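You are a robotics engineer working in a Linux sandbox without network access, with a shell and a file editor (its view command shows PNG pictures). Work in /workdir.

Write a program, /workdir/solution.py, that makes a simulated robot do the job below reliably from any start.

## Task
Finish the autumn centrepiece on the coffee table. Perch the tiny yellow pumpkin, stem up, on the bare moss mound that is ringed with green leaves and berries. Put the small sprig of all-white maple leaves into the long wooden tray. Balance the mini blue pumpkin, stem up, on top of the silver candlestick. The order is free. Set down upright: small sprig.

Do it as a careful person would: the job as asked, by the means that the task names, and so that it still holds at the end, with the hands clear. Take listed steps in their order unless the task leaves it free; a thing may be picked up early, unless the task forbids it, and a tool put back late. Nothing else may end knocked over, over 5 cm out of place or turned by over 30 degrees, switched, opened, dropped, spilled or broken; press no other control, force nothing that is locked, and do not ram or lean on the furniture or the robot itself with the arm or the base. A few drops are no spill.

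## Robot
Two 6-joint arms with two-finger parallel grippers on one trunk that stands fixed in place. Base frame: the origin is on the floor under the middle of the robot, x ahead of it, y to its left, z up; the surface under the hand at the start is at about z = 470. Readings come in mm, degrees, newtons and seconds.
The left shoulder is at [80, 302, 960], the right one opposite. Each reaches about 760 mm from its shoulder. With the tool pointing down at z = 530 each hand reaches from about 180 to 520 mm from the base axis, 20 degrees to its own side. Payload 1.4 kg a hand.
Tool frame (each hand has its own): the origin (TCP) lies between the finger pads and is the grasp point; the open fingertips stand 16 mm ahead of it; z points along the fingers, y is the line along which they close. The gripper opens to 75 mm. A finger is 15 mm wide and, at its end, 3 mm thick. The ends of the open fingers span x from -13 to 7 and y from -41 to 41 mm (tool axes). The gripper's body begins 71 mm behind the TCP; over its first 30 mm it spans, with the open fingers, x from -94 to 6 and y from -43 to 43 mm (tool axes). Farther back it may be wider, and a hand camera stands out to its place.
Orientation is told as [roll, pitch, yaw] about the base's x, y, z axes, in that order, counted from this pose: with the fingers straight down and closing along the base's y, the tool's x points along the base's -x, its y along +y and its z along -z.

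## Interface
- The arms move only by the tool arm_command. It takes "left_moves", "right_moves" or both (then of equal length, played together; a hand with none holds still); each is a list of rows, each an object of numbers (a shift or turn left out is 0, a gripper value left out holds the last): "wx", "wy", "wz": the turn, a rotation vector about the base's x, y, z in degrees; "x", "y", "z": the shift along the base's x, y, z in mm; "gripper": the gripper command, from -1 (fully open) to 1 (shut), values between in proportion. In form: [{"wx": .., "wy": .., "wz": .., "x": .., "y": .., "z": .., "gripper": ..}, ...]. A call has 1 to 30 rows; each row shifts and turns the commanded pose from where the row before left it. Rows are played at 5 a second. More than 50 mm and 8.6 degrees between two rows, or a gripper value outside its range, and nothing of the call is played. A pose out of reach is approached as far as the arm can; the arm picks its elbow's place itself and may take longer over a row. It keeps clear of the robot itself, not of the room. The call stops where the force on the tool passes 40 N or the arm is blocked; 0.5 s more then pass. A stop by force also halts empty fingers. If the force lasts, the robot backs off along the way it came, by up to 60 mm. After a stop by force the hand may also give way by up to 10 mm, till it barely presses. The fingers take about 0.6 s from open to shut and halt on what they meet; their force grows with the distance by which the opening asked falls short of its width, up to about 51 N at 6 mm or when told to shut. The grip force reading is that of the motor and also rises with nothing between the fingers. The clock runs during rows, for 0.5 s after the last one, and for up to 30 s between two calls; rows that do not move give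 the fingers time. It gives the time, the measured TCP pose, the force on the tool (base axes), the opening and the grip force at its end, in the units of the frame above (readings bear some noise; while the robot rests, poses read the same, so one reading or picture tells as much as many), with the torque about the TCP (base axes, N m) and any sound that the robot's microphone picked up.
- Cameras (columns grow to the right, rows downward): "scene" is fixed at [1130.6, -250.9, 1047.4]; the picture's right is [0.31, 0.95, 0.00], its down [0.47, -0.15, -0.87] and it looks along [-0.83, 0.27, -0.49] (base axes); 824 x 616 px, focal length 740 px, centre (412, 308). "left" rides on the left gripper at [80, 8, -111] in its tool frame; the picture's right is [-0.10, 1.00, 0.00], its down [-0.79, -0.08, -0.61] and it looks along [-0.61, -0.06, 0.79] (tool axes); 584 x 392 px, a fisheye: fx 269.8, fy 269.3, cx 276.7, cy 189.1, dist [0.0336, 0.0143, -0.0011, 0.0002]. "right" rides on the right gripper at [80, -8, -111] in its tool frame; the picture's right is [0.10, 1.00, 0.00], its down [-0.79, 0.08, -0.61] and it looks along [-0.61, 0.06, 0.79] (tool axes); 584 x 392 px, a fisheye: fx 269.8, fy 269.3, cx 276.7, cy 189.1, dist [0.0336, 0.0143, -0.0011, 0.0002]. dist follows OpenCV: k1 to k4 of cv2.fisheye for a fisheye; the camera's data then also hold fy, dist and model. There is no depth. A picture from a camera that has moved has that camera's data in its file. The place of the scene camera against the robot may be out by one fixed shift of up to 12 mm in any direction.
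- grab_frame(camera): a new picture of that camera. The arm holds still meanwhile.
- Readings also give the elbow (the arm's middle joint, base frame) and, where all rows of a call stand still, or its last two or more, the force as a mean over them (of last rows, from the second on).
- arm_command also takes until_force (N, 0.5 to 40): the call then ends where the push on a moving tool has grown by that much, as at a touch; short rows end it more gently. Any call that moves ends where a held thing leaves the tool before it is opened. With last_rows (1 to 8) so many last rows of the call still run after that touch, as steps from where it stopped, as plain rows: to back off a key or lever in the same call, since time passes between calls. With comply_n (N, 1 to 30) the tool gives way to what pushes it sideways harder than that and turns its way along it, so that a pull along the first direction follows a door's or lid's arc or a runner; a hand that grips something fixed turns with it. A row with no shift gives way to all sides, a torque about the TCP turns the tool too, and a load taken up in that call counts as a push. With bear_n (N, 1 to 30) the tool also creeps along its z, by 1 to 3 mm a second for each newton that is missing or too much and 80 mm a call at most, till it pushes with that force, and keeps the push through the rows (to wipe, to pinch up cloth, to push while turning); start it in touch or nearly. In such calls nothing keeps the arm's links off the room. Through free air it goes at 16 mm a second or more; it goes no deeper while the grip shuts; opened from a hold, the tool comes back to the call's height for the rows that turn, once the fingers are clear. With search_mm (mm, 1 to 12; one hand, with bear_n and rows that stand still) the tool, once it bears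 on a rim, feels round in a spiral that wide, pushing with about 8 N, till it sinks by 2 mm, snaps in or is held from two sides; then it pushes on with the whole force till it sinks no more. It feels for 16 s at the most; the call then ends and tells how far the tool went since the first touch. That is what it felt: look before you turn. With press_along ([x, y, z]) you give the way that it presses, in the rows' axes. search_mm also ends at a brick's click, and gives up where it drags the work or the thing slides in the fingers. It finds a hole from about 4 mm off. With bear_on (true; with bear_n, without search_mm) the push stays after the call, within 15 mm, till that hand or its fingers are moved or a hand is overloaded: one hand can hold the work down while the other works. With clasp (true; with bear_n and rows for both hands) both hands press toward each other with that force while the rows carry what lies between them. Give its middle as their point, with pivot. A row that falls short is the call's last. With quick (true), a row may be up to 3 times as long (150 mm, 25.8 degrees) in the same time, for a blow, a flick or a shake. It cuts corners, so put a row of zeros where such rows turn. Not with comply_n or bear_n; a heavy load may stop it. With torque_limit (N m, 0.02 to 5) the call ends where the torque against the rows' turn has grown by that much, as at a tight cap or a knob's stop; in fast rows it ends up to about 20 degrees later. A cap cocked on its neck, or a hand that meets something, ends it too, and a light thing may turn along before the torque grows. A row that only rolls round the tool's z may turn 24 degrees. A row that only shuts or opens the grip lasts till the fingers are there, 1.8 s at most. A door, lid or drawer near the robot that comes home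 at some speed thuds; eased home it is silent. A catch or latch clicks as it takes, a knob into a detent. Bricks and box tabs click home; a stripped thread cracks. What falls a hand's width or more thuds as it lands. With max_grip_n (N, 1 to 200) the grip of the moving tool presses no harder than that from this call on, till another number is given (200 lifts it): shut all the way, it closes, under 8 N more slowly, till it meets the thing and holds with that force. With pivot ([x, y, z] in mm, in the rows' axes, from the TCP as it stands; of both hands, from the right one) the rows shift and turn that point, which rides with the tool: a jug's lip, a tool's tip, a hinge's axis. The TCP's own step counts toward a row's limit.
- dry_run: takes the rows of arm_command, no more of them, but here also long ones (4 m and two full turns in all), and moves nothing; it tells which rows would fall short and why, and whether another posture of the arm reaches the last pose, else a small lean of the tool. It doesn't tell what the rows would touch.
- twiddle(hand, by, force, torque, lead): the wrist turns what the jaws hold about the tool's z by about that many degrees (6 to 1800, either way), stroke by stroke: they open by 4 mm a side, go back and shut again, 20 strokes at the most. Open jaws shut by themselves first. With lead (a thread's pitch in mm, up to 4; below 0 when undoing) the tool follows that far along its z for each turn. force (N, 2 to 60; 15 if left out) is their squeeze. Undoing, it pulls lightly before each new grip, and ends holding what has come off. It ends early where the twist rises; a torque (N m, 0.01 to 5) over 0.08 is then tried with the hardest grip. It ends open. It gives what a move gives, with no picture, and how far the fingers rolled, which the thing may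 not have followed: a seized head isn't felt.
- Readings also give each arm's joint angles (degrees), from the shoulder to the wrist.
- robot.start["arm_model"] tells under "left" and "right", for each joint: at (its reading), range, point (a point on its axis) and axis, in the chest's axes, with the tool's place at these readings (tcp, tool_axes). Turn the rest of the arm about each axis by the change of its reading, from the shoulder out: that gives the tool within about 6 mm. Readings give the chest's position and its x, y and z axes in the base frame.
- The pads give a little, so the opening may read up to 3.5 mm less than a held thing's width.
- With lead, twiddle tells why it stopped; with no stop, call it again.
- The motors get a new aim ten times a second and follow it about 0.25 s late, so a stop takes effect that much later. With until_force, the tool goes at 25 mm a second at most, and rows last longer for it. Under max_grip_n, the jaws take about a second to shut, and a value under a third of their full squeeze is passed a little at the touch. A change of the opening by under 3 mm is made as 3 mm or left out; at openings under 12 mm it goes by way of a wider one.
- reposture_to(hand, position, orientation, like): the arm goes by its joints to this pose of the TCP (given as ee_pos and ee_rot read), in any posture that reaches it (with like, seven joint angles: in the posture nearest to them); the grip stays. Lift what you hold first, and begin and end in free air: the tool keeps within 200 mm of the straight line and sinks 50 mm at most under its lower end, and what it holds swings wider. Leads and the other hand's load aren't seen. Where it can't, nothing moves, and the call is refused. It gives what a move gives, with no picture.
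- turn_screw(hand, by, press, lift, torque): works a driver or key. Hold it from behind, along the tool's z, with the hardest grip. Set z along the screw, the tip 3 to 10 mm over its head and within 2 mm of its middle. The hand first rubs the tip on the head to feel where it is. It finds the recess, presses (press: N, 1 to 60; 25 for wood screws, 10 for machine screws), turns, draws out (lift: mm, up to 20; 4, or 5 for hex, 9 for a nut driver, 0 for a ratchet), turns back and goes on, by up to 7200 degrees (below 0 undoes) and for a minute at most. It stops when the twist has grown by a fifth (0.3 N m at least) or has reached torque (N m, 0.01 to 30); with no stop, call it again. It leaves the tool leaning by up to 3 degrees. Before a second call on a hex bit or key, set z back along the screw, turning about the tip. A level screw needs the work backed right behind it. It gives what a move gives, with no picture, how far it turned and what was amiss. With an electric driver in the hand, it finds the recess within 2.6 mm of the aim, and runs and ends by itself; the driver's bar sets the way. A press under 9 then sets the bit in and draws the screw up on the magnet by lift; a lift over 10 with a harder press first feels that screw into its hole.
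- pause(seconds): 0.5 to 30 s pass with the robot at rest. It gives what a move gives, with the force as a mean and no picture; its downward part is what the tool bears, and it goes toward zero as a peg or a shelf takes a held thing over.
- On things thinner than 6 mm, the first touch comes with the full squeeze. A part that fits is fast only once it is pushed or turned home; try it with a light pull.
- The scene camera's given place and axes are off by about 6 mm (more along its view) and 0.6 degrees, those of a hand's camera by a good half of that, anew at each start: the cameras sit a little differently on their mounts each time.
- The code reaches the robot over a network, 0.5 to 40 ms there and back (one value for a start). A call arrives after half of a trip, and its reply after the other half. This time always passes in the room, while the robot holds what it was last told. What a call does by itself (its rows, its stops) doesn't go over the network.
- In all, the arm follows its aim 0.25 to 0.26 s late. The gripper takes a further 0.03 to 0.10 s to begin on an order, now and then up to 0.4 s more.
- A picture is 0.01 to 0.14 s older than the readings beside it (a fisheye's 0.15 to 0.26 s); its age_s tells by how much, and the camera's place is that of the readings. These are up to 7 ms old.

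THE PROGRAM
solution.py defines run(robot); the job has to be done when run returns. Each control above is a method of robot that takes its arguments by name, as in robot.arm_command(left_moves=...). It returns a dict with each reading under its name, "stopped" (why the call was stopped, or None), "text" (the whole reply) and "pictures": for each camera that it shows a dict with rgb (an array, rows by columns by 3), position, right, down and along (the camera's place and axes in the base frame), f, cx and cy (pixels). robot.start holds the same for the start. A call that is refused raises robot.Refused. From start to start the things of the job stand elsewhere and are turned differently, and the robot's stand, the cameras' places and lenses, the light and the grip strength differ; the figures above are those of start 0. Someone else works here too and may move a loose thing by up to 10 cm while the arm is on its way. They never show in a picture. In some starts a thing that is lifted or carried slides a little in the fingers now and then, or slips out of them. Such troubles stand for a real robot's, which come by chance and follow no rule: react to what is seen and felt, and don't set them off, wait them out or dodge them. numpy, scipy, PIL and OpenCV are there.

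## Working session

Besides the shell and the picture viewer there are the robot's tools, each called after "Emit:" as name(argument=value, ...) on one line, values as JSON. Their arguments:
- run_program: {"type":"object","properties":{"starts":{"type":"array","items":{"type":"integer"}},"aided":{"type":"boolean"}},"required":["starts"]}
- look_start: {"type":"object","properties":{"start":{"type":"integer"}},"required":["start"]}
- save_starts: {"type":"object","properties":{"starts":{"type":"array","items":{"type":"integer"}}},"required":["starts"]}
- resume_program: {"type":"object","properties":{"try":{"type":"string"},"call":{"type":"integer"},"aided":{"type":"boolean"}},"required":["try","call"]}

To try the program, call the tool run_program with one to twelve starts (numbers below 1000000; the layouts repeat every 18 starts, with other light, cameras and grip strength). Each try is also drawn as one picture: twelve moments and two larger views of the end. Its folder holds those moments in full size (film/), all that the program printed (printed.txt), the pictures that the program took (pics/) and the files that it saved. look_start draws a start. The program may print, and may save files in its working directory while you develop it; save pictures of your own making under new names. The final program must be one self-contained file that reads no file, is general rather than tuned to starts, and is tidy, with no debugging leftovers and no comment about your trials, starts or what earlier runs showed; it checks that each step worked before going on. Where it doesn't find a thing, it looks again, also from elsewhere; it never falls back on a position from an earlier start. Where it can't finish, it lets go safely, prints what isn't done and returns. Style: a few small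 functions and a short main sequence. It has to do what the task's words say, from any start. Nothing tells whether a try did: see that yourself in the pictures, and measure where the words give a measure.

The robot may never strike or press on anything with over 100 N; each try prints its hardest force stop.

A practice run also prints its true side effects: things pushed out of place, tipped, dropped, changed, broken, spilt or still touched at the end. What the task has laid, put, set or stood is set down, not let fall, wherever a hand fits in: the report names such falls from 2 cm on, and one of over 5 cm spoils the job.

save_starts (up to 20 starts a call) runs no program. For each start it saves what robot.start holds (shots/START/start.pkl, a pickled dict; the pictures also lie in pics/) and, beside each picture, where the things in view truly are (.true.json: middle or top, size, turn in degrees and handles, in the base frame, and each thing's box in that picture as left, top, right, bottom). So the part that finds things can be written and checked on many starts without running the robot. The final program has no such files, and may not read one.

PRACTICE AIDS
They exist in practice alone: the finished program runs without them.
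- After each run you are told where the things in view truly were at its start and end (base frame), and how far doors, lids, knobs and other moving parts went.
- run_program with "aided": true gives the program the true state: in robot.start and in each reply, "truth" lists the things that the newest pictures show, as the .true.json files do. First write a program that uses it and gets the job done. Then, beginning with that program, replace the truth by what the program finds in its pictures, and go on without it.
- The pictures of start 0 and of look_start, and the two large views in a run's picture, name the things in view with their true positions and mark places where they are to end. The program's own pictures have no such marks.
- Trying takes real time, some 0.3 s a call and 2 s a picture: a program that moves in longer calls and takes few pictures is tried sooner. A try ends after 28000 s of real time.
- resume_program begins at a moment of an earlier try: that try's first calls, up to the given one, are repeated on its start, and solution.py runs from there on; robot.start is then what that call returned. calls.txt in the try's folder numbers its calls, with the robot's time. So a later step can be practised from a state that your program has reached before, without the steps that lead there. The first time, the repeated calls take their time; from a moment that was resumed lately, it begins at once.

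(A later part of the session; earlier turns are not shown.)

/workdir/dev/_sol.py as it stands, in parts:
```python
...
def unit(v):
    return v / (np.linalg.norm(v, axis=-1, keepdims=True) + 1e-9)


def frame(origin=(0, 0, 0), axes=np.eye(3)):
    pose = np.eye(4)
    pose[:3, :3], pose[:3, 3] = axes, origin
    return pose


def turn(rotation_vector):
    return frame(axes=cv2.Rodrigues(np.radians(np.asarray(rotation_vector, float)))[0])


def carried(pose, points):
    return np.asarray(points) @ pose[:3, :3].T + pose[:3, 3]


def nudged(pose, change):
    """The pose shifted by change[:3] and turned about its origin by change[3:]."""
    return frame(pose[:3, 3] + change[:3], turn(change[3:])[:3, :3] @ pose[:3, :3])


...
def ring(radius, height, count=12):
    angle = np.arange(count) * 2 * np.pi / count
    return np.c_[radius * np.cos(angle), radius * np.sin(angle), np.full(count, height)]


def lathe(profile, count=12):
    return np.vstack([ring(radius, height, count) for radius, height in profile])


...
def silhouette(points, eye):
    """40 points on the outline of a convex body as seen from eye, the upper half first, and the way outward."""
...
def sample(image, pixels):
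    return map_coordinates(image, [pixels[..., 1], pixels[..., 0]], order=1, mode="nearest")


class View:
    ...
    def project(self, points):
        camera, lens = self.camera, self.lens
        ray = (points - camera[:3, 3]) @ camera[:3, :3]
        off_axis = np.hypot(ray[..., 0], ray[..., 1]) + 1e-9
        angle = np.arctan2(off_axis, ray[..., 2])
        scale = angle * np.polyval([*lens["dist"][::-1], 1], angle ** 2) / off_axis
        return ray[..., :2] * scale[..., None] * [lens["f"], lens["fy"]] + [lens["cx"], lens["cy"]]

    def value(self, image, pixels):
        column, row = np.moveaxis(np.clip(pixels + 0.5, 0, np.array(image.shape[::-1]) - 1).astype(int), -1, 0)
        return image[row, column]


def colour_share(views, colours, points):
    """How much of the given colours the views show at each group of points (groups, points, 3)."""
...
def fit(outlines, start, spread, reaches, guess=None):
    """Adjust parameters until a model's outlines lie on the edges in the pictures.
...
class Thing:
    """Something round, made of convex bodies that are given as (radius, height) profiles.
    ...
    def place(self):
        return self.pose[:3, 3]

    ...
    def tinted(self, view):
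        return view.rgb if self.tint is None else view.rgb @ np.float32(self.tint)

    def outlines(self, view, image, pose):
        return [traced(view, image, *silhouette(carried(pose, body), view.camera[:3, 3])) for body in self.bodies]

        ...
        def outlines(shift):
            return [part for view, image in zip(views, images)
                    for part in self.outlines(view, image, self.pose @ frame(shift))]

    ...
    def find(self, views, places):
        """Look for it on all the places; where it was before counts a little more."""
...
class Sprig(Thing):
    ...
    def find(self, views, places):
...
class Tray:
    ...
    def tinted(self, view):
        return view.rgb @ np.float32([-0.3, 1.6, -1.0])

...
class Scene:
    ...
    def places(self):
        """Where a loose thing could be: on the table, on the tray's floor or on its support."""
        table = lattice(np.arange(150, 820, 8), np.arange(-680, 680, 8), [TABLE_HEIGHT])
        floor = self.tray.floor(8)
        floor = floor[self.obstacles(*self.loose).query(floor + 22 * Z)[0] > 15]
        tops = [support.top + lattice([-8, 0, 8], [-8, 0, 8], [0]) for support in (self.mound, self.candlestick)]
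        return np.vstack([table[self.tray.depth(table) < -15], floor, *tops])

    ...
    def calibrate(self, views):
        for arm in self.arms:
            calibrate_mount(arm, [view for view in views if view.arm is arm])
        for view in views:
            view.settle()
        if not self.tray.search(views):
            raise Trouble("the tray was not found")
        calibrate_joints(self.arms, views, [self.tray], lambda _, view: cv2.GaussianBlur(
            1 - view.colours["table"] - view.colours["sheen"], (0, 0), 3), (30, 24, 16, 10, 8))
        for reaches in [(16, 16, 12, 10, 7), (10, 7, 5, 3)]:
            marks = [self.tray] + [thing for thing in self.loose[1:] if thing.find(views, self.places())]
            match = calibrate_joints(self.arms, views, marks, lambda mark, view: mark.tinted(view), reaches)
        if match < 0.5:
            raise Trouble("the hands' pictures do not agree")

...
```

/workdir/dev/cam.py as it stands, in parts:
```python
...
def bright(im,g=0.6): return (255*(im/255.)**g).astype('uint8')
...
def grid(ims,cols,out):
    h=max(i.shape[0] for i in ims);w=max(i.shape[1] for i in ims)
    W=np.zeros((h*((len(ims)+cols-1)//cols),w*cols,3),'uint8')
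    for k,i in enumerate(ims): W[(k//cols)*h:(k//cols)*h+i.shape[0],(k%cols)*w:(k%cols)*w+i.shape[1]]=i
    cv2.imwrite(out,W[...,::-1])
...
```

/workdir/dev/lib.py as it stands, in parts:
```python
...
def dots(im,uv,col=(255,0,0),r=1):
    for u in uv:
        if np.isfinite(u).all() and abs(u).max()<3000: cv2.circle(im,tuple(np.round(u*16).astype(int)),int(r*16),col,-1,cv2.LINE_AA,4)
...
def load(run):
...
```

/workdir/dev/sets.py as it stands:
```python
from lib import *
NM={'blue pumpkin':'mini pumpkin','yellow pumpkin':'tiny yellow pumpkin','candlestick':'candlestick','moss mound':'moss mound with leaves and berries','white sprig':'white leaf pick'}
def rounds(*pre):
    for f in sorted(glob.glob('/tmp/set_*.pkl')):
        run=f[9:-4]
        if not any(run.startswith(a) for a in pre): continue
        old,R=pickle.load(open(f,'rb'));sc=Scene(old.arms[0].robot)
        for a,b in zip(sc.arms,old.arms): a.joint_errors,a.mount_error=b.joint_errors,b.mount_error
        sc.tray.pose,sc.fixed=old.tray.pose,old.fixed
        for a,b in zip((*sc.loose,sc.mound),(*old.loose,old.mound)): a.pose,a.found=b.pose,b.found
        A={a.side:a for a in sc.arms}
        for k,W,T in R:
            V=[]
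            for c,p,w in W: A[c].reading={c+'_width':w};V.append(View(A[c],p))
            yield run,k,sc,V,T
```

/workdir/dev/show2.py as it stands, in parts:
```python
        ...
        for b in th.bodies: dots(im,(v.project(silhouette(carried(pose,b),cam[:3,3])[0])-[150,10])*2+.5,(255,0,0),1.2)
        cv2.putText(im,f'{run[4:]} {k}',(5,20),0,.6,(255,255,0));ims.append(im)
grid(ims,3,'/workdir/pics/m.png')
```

View /workdir/pics/m.png

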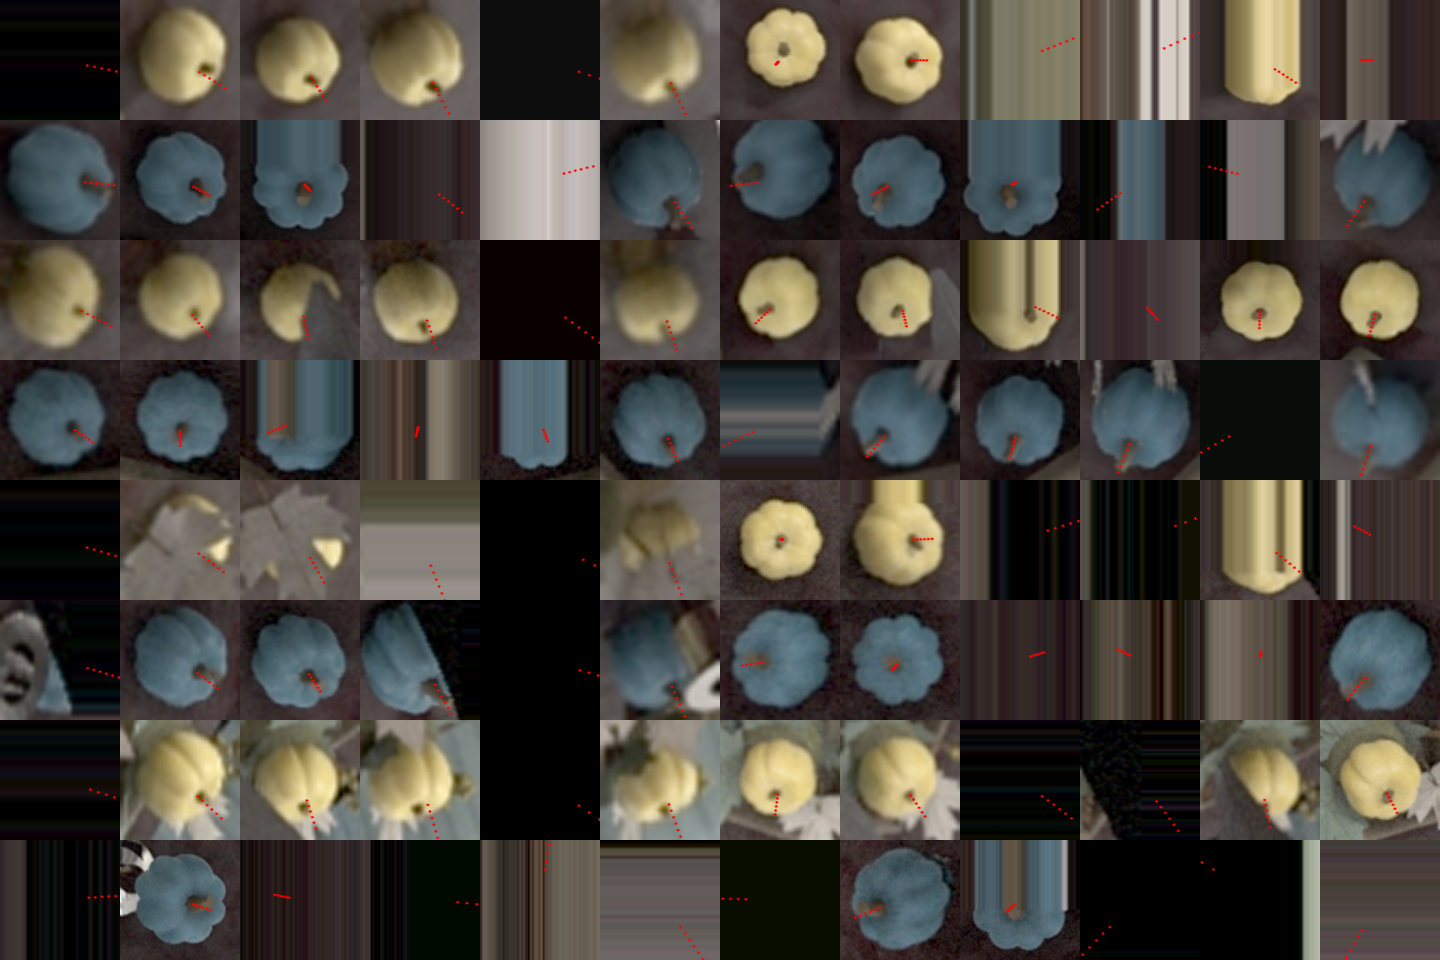

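```bash
cd /workdir/dev; cat > t_stem1.py <<'E'
from sets import *
def contrast(th,V,I,pose):
    stem,skin=carried(pose,lathe([(0,th.height-2),(2,th.height-2)],6)),carried(pose,ring(13,th.height-4))
    out=[]
    for v,im in zip(V,I):
        px=v.project(skin)
        if unit(v.camera[:3,3]-stem[0])@pose[:3,2]>.4 and v.value(v.free*v.colours[th.colours[0]],px).mean()>.6:
            out.append(1-sample(im,v.project(stem)).min()/np.median(sample(im,px)))
    return np.array(out)
def axisfit(th,V,I,axes):
    mid=th.place+th.height/2*Z
    def pose(x): return nudged(frame(mid,axes),x)@frame(-th.height/2*Z)
    x,m=fit(lambda x:[p for v,im in zip(V,I) for p in th.outlines(v,im,pose(x))],np.zeros(6),[6,6,6,40,40,40],(7,5,5,3,3,3))
    return m,pose(x)
for run,k,sc,V,T in rounds(*sys.argv[1:]):
    for th,sup in sc.jobs[1:]:
        if not th.find(V,sc.places()): print(run,k,th.name,'not found');continue
        I=[th.tinted(v) for v in V];c=contrast(th,V,I,th.pose);t=T.get(NM[th.name],{})
        s=f'{run} {k} {th.name[:4]} z{th.place[2]:.0f} tilt {t.get("tilt")} m {th.match:.2f} stem {np.median(c) if len(c) else -9:.2f} n{len(c)}'
        if t.get('tilt',0)>30 or k<30 and '016' in run:
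            for rv in [0*X,90*X,90*Y,90*unit(X+Y),90*unit(X-Y)]:
                m,p=axisfit(th,V,I,turn(rv)[:3,:3]);a=p[:3,2]*np.sign(p[2,2]);s+=f' | {m:.2f} {np.degrees(np.arccos(a[2])):.0f}/{np.degrees(np.arctan2(a[1],a[0])):.0f}'
        print(s,flush=True)
E
time (python t_stem1.py 016 > /tmp/o1 & python t_stem1.py 015 017 > /tmp/o2; wait); cat /tmp/o1; awk '{print $3,$4,$8,$10,$11}' /tmp/o2 | sort | paste - - - -
```

```text
016_start73 26 yell z471 tilt 0 m 0.95 stem 0.54 n4 | 0.98 20/-132 | 0.92 80/82 | 0.98 22/-128 | 0.90 62/102 | 0.93 84/68
016_start73 26 blue z469 tilt 0 m 0.95 stem 1.22 n8 | 0.94 3/159 | 0.88 55/87 | 0.94 15/-173 | 0.87 49/135 | 0.87 49/84
016_start73 68 yell z473 tilt 0 m 1.00 stem 0.60 n4
016_start73 68 blue z469 tilt 0 m 0.91 stem 1.23 n7
016_start73 99 yell z471 tilt 0 m 0.93 stem 0.61 n5
016_start73 99 blue z469 tilt 0 m 0.97 stem 1.21 n9
016_start73 141 yell z500 tilt 135 m 0.65 stem -0.11 n6 | 0.89 36/-26 | 0.90 37/-26 | 0.81 57/-19 | 0.89 38/-24 | 0.81 64/-9
016_start73 141 blue z469 tilt 0 m 0.97 stem 1.17 n8
016_start73 215 yell z547 tilt 153 m 0.78 stem -0.00 n6 | 0.82 20/-50 | 0.81 21/-53 | 0.73 71/5 | 0.75 73/5 | 0.72 72/6
016_start73 215 blue z474 tilt 132 m 0.69 stem -0.03 n3 | 0.80 36/-65 | 0.77 49/-65 | 0.66 22/-161 | 0.76 46/-61 | 0.70 25/47
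016_start74 26 yell z470 tilt 0 m 0.93 stem 0.55 n6 | 0.94 8/-80 | 0.87 73/90 | 0.92 38/-165 | 0.90 51/159 | 0.85 71/-136
016_start74 26 blue z470 tilt 0 m 0.89 stem 1.22 n6 | 0.90 6/-63 | 0.86 54/-83 | 0.90 21/-175 | 0.89 60/-69 | 0.88 69/-92
016_start74 118 yell z541 tilt 0 m 0.78 stem 0.52 n7
016_start74 118 blue z470 tilt 0 m 0.81 stem 1.29 n6
016_start74 177 yell z539 tilt 0 m 0.84 stem 0.56 n3
016_start74 177 blue z609 tilt 0 m 0.85 stem 1.39 n3
016_start76 26 yell z469 tilt 0 m 0.98 stem 0.64 n7 | 0.98 13/-103 | 0.94 66/78 | 0.99 26/-143 | 0.91 66/105 | 0.99 23/-134
016_start76 26 blue z469 tilt 0 m 0.95 stem 1.17 n9 | 0.94 3/115 | 0.87 77/77 | 0.95 19/170 | 0.88 41/128 | 0.88 75/76
016_start76 61 yell z472 tilt 0 m 0.87 stem 0.65 n5
016_start76 61 blue z471 tilt 0 m 0.85 stem 1.22 n7
016_start76 179 yell z539 tilt 0 m 0.87 stem 0.42 n1
016_start76 179 blue z474 tilt 104 m 0.68 stem -0.00 n9 | 0.84 62/18 | 0.88 70/22 | 0.87 71/22 | 0.85 69/21 | 0.88 70/22
016_start76 239 yell z540 tilt 0 m 0.98 stem 0.62 n1
016_start76 239 blue z614 tilt 111 m 0.59 stem 0.03 n3 | 0.76 46/4 | 0.71 90/-39 | 0.82 77/-18 | 0.82 74/-20 | 0.75 62/14
016_start78 26 yell z471 tilt 0 m 0.87 stem 0.59 n6 | 0.81 13/-155 | 0.83 72/86 | 0.80 26/-178 | 0.77 67/121 | 0.84 71/64
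016_start78 26 blue z468 tilt 0 m 0.94 stem 1.25 n9 | 0.94 2/57 | 0.87 85/96 | 0.95 26/166 | 0.92 35/160 | 0.86 64/68
016_start78 70 yell z472 tilt 0 m 0.81 stem 0.57 n4
016_start78 70 blue z468 tilt 0 m 0.83 stem 1.35 n8
016_start78 147 yell z471 tilt 0 m 0.96 stem 0.56 n6
016_start78 147 blue z469 tilt 0 m 0.93 stem 1.23 n8
016_start78 221 yell z540 tilt 0 m 0.84 stem 0.56 n5
016_start78 221 blue z475 tilt 107 m 0.81 stem -0.01 n7 | 0.81 5/-87 | 0.85 78/74 | 0.81 34/-178 | 0.83 75/79 | 0.84 79/71
016_start78 278 yell z540 tilt 0 m 0.73 stem 0.48 n6
016_start78 278 blue z613 tilt 104 m 0.64 stem 0.01 n3 | 0.68 28/27 | 0.67 75/52 | 0.57 45/171 | 0.59 77/117 | 0.67 74/53
016_start79 26 yell z469 tilt 0 m 0.94 stem 0.55 n7 | 0.96 12/-98 | 0.92 58/85 | 0.95 38/-156 | 0.89 57/116 | 0.95 40/-154
016_start79 26 blue z470 tilt 0 m 0.93 stem 1.29 n7 | 0.93 8/-40 | 0.83 76/-99 | 0.91 17/-177 | 0.84 69/-68 | 0.85 64/-109
016_start79 70 yell z470 tilt 0 m 0.88 stem 0.56 n5
016_start79 70 blue z471 tilt 0 m 0.87 stem 1.32 n6
016_start79 180 yell z539 tilt 0 m 0.94 stem 0.66 n2
016_start79 180 blue z470 tilt 0 m 0.93 stem 1.21 n8
016_start79 240 yell z540 tilt 0 m 1.00 stem 0.58 n4
016_start79 240 blue z608 tilt 0 m 0.72 stem 1.41 n6
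016_start84 26 yell z468 tilt 0 m 0.91 stem 0.58 n6 | 0.91 10/-95 | 0.86 45/92 | 0.88 22/-138 | 0.87 42/107 | 0.91 21/-149
016_start84 26 blue z469 tilt 0 m 0.84 stem 1.23 n5 | 0.84 8/161 | 0.80 82/88 | 0.87 18/175 | 0.81 76/109 | 0.78 73/71
016_start84 70 yell z470 tilt 0 m 0.91 stem 0.58 n5
016_start84 70 blue z470 tilt 0 m 0.88 stem 1.35 n3
016_start84 98 yell z469 tilt 0 m 0.93 stem 0.57 n5
016_start84 98 blue z468 tilt 0 m 0.83 stem 1.26 n6
016_start84 126 yell z469 tilt 0 m 0.93 stem 0.60 n6
016_start84 126 blue z470 tilt 0 m 0.88 stem 1.21 n6
016_start84 207 yell z542 tilt 0 m 0.86 stem 0.60 n7
016_start84 207 blue z475 tilt 83 m 0.85 stem 0.05 n4 | 0.87 18/-14 | 0.95 85/130 | 0.95 83/131 | 0.95 85/130 | 0.87 18/121
blue z468 0.88 1.25 n6	blue z468 0.91 1.23 n10	blue z469 0.76 1.18 n6	blue z469 0.79 1.13 n7
blue z469 0.87 1.30 n5	blue z469 0.90 1.37 n5	blue z469 0.91 1.23 n6	blue z469 0.93 1.22 n8
blue z469 0.93 1.35 n5	blue z469 0.95 1.15 n8	blue z469 0.95 1.15 n9	blue z469 0.95 1.23 n5
blue z470 0.83 1.21 n6	blue z470 0.84 1.34 n5	blue z470 0.89 1.23 n9	blue z470 0.92 1.23 n4
blue z470 0.93 1.27 n6	blue z470 0.96 1.19 n5	blue z471 0.80 1.29 n7	blue z471 0.82 1.24 n7
blue z471 0.90 1.30 n5	blue z472 0.91 1.23 n4	blue z472 0.95 1.35 n3	blue z475 0.86 1.37 n2
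blue z608 0.91 1.28 n3	blue z609 0.81 1.32 n4	blue z609 0.88 1.45 n3	blue z610 0.59 1.36 n4
blue z610 0.79 1.39 n2	yell z469 0.67 0.62 n2	yell z469 0.84 0.40 n4	yell z469 0.90 0.60 n5
yell z469 0.91 0.49 n6	yell z470 0.74 0.66 n2	yell z470 0.75 0.42 n7	yell z470 0.77 0.48 n9
yell z470 0.82 0.65 n3	yell z470 0.89 0.43 n6	yell z470 0.91 0.48 n5	yell z470 0.92 0.59 n6
yell z470 0.93 0.52 n5	yell z470 0.96 0.49 n6	yell z470 0.96 0.62 n6	yell z470 0.97 0.57 n5
yell z471 0.84 0.53 n6	yell z471 0.90 0.57 n5	yell z471 0.96 0.55 n4	yell z471 0.98 0.58 n5
yell z471 1.00 0.65 n2	yell z472 0.79 0.63 n4	yell z472 0.98 0.62 n2	yell z473 0.85 0.62 n5
yell z473 0.99 0.62 n4	yell z537 0.84 0.54 n2	yell z539 0.85 0.54 n4	yell z539 0.90 0.35 n4
yell z541 0.86 0.45 n4	yell z542 0.90 0.56 n6		
real	1m27.590s
user	2m33.996s
sys	0m1.349s
```

```bash
cd /workdir/dev; cat > t_sprig1.py <<'E'
from sets import *
ims=[]
for run,k,sc,V,T in rounds(*sys.argv[1:]):
    th=sc.sprig
    if not Thing.find(th,V,sc.places()): print(run,k,'not found');continue
    t=T.get(NM[th.name],{});mid=frame(th.place+22*Z)
    up=[mid@turn(yaw*Z)@frame(-22*Z) for yaw in range(0,360,4)]
    ly=[mid@turn(yaw*Z)@turn(tilt*Y)@turn(spin*Z)@frame(-22*Z) for yaw in range(0,360,10) for tilt in (60,75,90,105) for spin in range(0,360,15)]
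    a=colour_share(V,['pale'],np.array([carried(p,th.veins) for p in up]));b=colour_share(V,['pale'],np.array([carried(p,th.veins) for p in ly]))
    print(run,k,th.place,'tilt',t.get('tilt'),'sc %.2f m %.2f up %.2f lying %.2f'%(th.score,th.match,a.max(),b.max()),np.unravel_index(b.argmax(),(36,4,24))*np.array([10,15,15])+[0,60,0],flush=True)
    if b.max()>a.max()-.1 and len(ims)<12:
        p=ly[b.argmax()];c=carried(p,50*Z)
        for v in sorted(V,key=lambda v:np.linalg.norm(v.project(c)-[280,150]))[:3]:
            u=v.project(c);s=int(270*110/np.linalg.norm(c-v.camera[:3,3]))
            im=cv2.resize(cv2.getRectSubPix(bright(v.lens['rgb'],.6),(2*s,2*s),tuple(u)),(260,260),interpolation=cv2.INTER_CUBIC)
            dots(im,(v.project(carried(p,th.veins))-u)*130/s+129.5,(255,0,0),1.5)
            for bd in th.bodies: dots(im,(v.project(silhouette(carried(p,bd),v.camera[:3,3])[0])-u)*130/s+129.5,(0,255,255),.8)
            cv2.putText(im,f'{run[4:]} {k}',(2,12),0,.4,(255,255,0));ims.append(im)
if ims: grid(ims,6,f'/workdir/pics/m{sys.argv[1]}.png')
E
time (python t_sprig1.py 016 > /tmp/o1 & python t_sprig1.py 017 015 > /tmp/o2; wait); cat /tmp/o1 /tmp/o2 | cut -c5-; cd ../pics; python -c "
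import cv2,numpy as np
cv2.imwrite('m.png',np.vstack([cv2.imread(f'm{a}.png') for a in ('016','017')]))"
```

```text
start73 26 [384.6  99.7 469.1] tilt 0 sc 0.51 m 0.75 up 0.73 lying 0.53 [ 80  60 180]
start73 68 [507.5 105.4 478.7] tilt 0 sc 0.53 m 0.46 up 0.74 lying 0.80 [ 10  60 165]
start73 99 [507.9 112.4 473.8] tilt 0 sc 0.51 m 0.45 up 0.81 lying 0.79 [340  60 165]
start73 141 [511.8 107.  472.5] tilt 0 sc 0.57 m 0.40 up 0.78 lying 0.75 [  0  60 165]
start73 215 [508.3 108.6 474. ] tilt 0 sc 0.59 m 0.46 up 0.77 lying 0.79 [ 10  60 180]
start74 26 [355.8 -71.8 469.5] tilt 0 sc 0.54 m 0.76 up 0.64 lying 0.45 [330  60 165]
start74 118 [565.  -43.3 473.8] tilt 0 sc 0.50 m 0.47 up 0.72 lying 0.60 [340  60 180]
start74 177 [561.8 -46.3 474. ] tilt 0 sc 0.59 m 0.50 up 0.72 lying 0.69 [290  60 165]
start76 26 [411.6 133.5 469.3] tilt 0 sc 0.54 m 0.74 up 0.66 lying 0.43 [320  60 165]
start76 61 [412.4 133.9 470. ] tilt 0 sc 0.55 m 0.67 up 0.63 lying 0.35 [300  75 150]
start76 179 [ 611.8 -338.4  474.6] tilt 0 sc 0.46 m 0.46 up 0.64 lying 0.56 [300  60 180]
start76 239 [ 611.2 -336.7  474.7] tilt 0 sc 0.56 m 0.51 up 0.67 lying 0.66 [310  60 195]
start78 26 [334.6  75.9 471.9] tilt 0 sc 0.63 m 0.71 up 0.69 lying 0.50 [120  60 165]
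start78 70 [342.   76.5 471.3] tilt 0 sc 0.53 m 0.73 up 0.67 lying 0.49 [130  60 165]
start78 147 [ 617.6 -371.1  475.8] tilt 0 sc 0.59 m 0.44 up 0.56 lying 0.49 [300  60 195]
start78 221 [ 619.8 -371.9  474.3] tilt 0 sc 0.71 m 0.53 up 0.67 lying 0.65 [300  60 195]
start78 278 [ 624.1 -374.5  474.1] tilt 0 sc 0.73 m 0.44 up 0.65 lying 0.69 [290  60 180]
start79 26 [332.8 196.5 470.4] tilt 0 sc 0.58 m 0.80 up 0.67 lying 0.71 [180 105 120]
start79 70 [463.5  75.9 469.5] tilt 0 sc 0.56 m 0.71 up 0.63 lying 0.45 [ 90  60 165]
start79 180 [ 621.3 -216.3  473.3] tilt 0 sc 0.48 m 0.50 up 0.50 lying 0.38 [270  60 180]
start79 240 [ 622.8 -217.1  474.2] tilt 0 sc 0.59 m 0.53 up 0.54 lying 0.44 [270  60 210]
start84 26 [327.1  39.3 467.8] tilt 0 sc 0.52 m 0.72 up 0.78 lying 0.85 [180  90 135]
start84 70 [375.3 -19.1 480.3] tilt 107 sc 0.52 m 0.44 up 0.12 lying 0.89 [200 105  90]
start84 98 [376.9 -19.6 480.3] tilt 107 sc 0.59 m 0.48 up 0.21 lying 0.89 [200 105  90]
start84 126 [375.4 -19.3 480.1] tilt 107 sc 0.58 m 0.50 up 0.18 lying 0.90 [200 105  90]
start84 207 [374.7 -20.2 478.8] tilt 107 sc 0.56 m 0.43 up 0.13 lying 0.89 [200 105  90]
start54 26 [273.9 201.9 470.1] tilt 0 sc 0.48 m 0.63 up 0.73 lying 0.73 [160  75 210]
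start54 58 [274.  123.7 477.3] tilt 0 sc 0.35 m 0.78 up 0.65 lying 0.77 [160  75 210]
start57 26 [343.2 253.2 468.1] tilt 0 sc 0.64 m 0.75 up 0.71 lying 0.60 [130  60 135]
start63 26 [413.7 173.5 468.9] tilt 0 sc 0.68 m 0.81 up 0.57 lying 0.47 [ 90  60 165]
start64 26 [327.5 156.7 469.1] tilt 0 sc 0.53 m 0.83 up 0.66 lying 0.46 [ 90  60 180]
start65 26 [293.3 317.6 471.9] tilt 0 sc 0.58 m 0.68 up 0.82 lying 0.61 [ 40  75 225]
start65 57 [262.1 263.  472.6] tilt 0 sc 0.54 m 0.74 up 0.85 lying 0.70 [140  75 150]
start67 26 [361.2  40.9 469.2] tilt 0 sc 0.47 m 0.82 up 0.75 lying 0.60 [ 70  60 180]
start68 27 [ 322.5 -157.6  469.4] tilt 0 sc 0.48 m 0.70 up 0.70 lying 0.47 [ 70  60 165]
start68 59 [ 383.5 -172.   470.9] tilt 0 sc 0.43 m 0.71 up 0.60 lying 0.43 [ 70  60 180]
start69 26 [433.8 242.2 468.5] tilt 0 sc 0.47 m 0.68 up 0.80 lying 0.71 [ 80  60 165]
start70 26 [330.9 357.8 470.6] tilt 0 sc 0.52 m 0.76 up 0.59 lying 0.53 [ 80  60 165]
start70 57 [362.2 305.  470.7] tilt 0 sc 0.43 m 0.78 up 0.49 lying 0.47 [ 80  75 180]
start71 26 [324.  320.2 469.1] tilt 0 sc 0.60 m 0.75 up 0.56 lying 0.52 [ 40  75 210]
start10100 26 [354.3 -71.9 470.6] tilt None sc 0.50 m 0.71 up 0.59 lying 0.42 [330  60 165]
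start10100 88 [591.6 -33.7 472.5] tilt None sc 0.49 m 0.47 up 0.75 lying 0.65 [340  60 180]
start10100 178 [587.8 -34.6 472.8] tilt None sc 0.56 m 0.52 up 0.77 lying 0.65 [320  60 150]
start1091 26 [293.  318.6 472. ] tilt None sc 0.61 m 0.69 up 0.81 lying 0.62 [ 80  60 180]
start1091 156 [516.4 278.8 472. ] tilt None sc 0.40 m 0.52 up 0.76 lying 0.75 [ 50  60 180]
start11101 26 [363.4  40.2 468.8] tilt None sc 0.50 m 0.79 up 0.68 lying 0.59 [ 70  60 180]
start11101 155 [ 602.5 -278.8  475.2] tilt None sc 0.55 m 0.54 up 0.54 lying 0.63 [290  60 195]
start12102 26 [331.9  76.7 472.5] tilt None sc 0.52 m 0.71 up 0.78 lying 0.58 [120  60 165]
start12102 92 [ 620.9 -371.5  474.5] tilt None sc 0.55 m 0.52 up 0.57 lying 0.72 [280  60 210]
start12102 189 [ 619.2 -370.1  471.7] tilt None sc 0.54 m 0.49 up 0.51 lying 0.41 [240  60 195]
start9099 26 [412.8 173.3 469.3] tilt None sc 0.67 m 0.79 up 0.67 lying 0.55 [ 90  60 165]
start9099 71 [526.5  56.8 480.6] tilt None sc 0.45 m 0.50 up 0.48 lying 0.83 [40 90 75]
start9099 111 [525.1  58.6 478.4] tilt None sc 0.55 m 0.58 up 0.33 lying 0.77 [40 90 75]
start9099 141 [525.   58.5 479.5] tilt None sc 0.55 m 0.53 up 0.37 lying 0.79 [40 90 75]
start9099 248 [525.8  56.6 482. ] tilt None sc 0.54 m 0.52 up 0.43 lying 0.84 [40 90 75]
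real	1m7.577s
user	1m59.814s
sys	0m1.398s
```

View /workdir/pics/m.png

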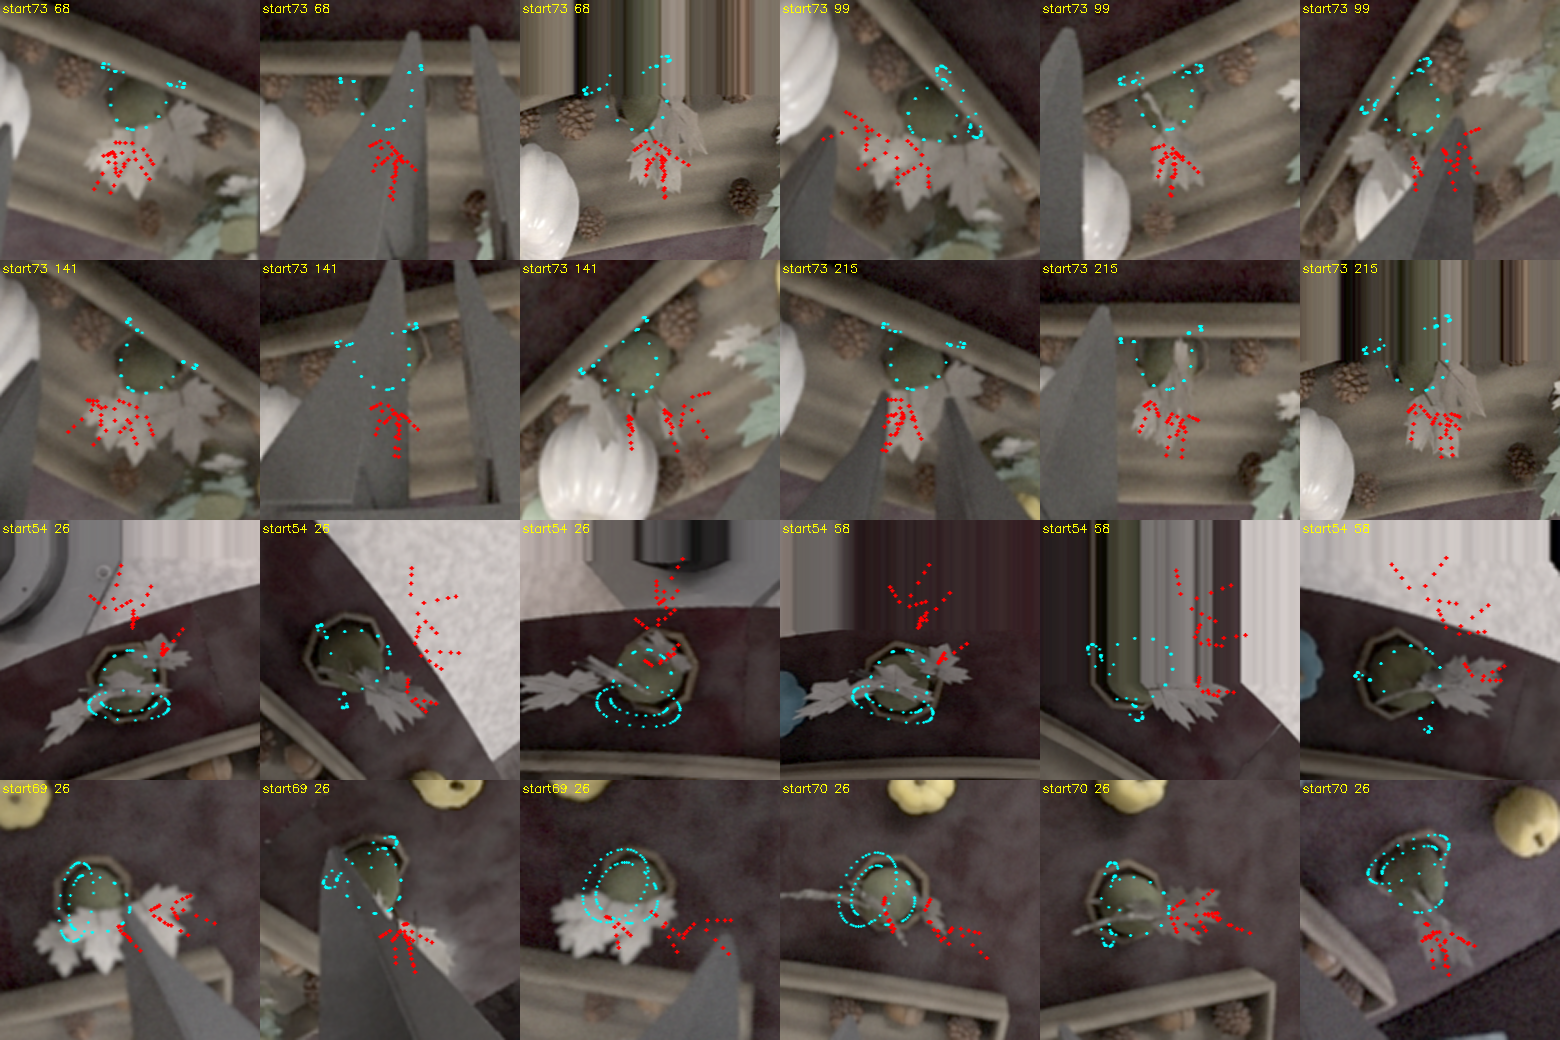

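```bash
cd /workdir/dev; grep -n -A60 "^178 INJECT" ../runs/016_start84/notes.txt | grep -v "True\|tray" | cut -d- -f2- | cut -c1-170 | head -50; grep "STOPPED" ../runs/016_start84/notes.txt | cut -c1-220;  python - <<'E'
from lib import *
L=pickle.load(open('/workdir/runs/016_start84/log.pkl','rb'))
for k,(n,kw,r) in enumerate(L):
    if n=='arm_command' and k>178 and any(x[2].get('stopped') for x in L[k-1:k+2]):
        h='left' if 'left_moves' in kw else 'right'
        print(k,h,len(kw.get(h+'_moves',[])),r['time'],r[h+'_ee_pos'],r[h+'_width'],r[h+'_grasp_force'],(r['stopped'] or '')[:70])
E
```

```text
73:178 INJECT blue pumpkin 9 22
179 SOUND ['heard: thud']
179 TROUBLE set_down the blue pumpkin slipped out of the fingers
179 > back_off left
180 > back_off right
207 > understand
207    white sprig False [374.8 -20.4 478.8] 0.58 0.44
207 > plan blue pumpkin
207 > pick_up blue pumpkin right
211   track blue pumpkin [ 315.9 -223.4  478.1] moved [ 2.9 -1.8  3.2] sc 0.63 m 0.70 err [-12.1   8.6  12.1] tilt 83 w 71.5
213   track blue pumpkin [ 316.1 -223.6  478.5] moved [ 0.1 -0.2  0.4] sc 0.68 m 0.68 err [-11.9   8.4  12.5] tilt 83 w 71.5
215   track blue pumpkin [ 316.5 -223.5  478.2] moved [ 0.4  0.  -0.3] sc 0.67 m 0.68 err [-11.5   8.5  12.2] tilt 83 w 71.5
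217   track blue pumpkin [ 316.4 -223.2  478.7] moved [-0.1  0.4  0.5] sc 0.63 m 0.69 err [-11.6   8.8  12.7] tilt 83 w 71.5
220   track blue pumpkin [ 316.7 -221.8  504.4] moved [-0.9  1.6  0.3] sc 0.65 m 0.67 err [-11.3   9.2  13.4] tilt 82 w 59.0
220 > set_down right
221 STOPPED stopped in row 15 (right hand): the held thing left the tool; the commanded pose is now the measured one
221 SOUND ['heard: thud, thud']
221 TROUBLE set_down the right arm was stopped: stopped in row 15 (right hand): the held thing left the tool; the commanded pose is now the measured one
221 > back_off left
222 > back_off right
223 TROUBLE back_off the blue pumpkin slipped out of the fingers
248 > understand
248    white sprig False [374.  -12.5 479. ] 0.54 0.49
248 > plan blue pumpkin
248 > pick_up blue pumpkin right
253   track blue pumpkin [406.8 -64.2 474.6] moved [ 2.5 -0.5  1.6] sc 0.60 m 0.72 err [-8.2 -3.2 22.6] tilt 73 w 72.4
255   track blue pumpkin [407.  -64.  475.5] moved [0.3 0.2 0.9] sc 0.63 m 0.78 err [-8.  -3.  23.5] tilt 73 w 72.4
257   track blue pumpkin [406.2 -63.3 476.9] moved [-0.9  0.8  1.4] sc 0.63 m 0.62 err [-8.8 -2.3 23.9] tilt 76 w 72.4
259   track blue pumpkin [405.6 -63.4 477.2] moved [-0.5 -0.1  0.3] sc 0.66 m 0.47 err [-8.4 -0.4 24.2] tilt 79 w 71.9
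264 STOPPED stopped in row 3 (right hand): the force on the tool passed its limit at 40 N (the readings are from after the stop); the commanded pose is now the measured o
264 TROUBLE pick_up the right arm was stopped: stopped in row 3 (right hand): the force on the tool passed its limit at 40 N (the readings are from after the stop); the c
264 > back_off left
265 > back_off right
291 > understand
291    white sprig False [369.6 -12.8 478.6] 0.58 0.48
291 > back_off left
292 > back_off right
319 > understand
319    white sprig False [367.2 -13.9 477.5] 0.55 0.44
221 STOPPED stopped in row 15 (right hand): the held thing left the tool; the commanded pose is now the measured one
264 STOPPED stopped in row 3 (right hand): the force on the tool passed its limit at 40 N (the readings are from after the stop); the commanded pose is now the measured one
221 right 18 427.1 [327.7, -302.3, 679.7] 44.0 0.0 stopped in row 15 (right hand): the held thing left the tool; the comm
222 left 2 428.0 [304.9, 481.2, 798.9] 64.5 0.1 
263 right 4 505.7 [406.8, -66.3, 512.6] 71.3 0.1 
264 right 4 506.7 [398.4, -68.8, 516.6] 72.4 0.1 stopped in row 3 (right hand): the force on the tool passed its limit 
265 left 2 507.6 [301.6, 481.7, 797.5] 64.5 0.1 
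```

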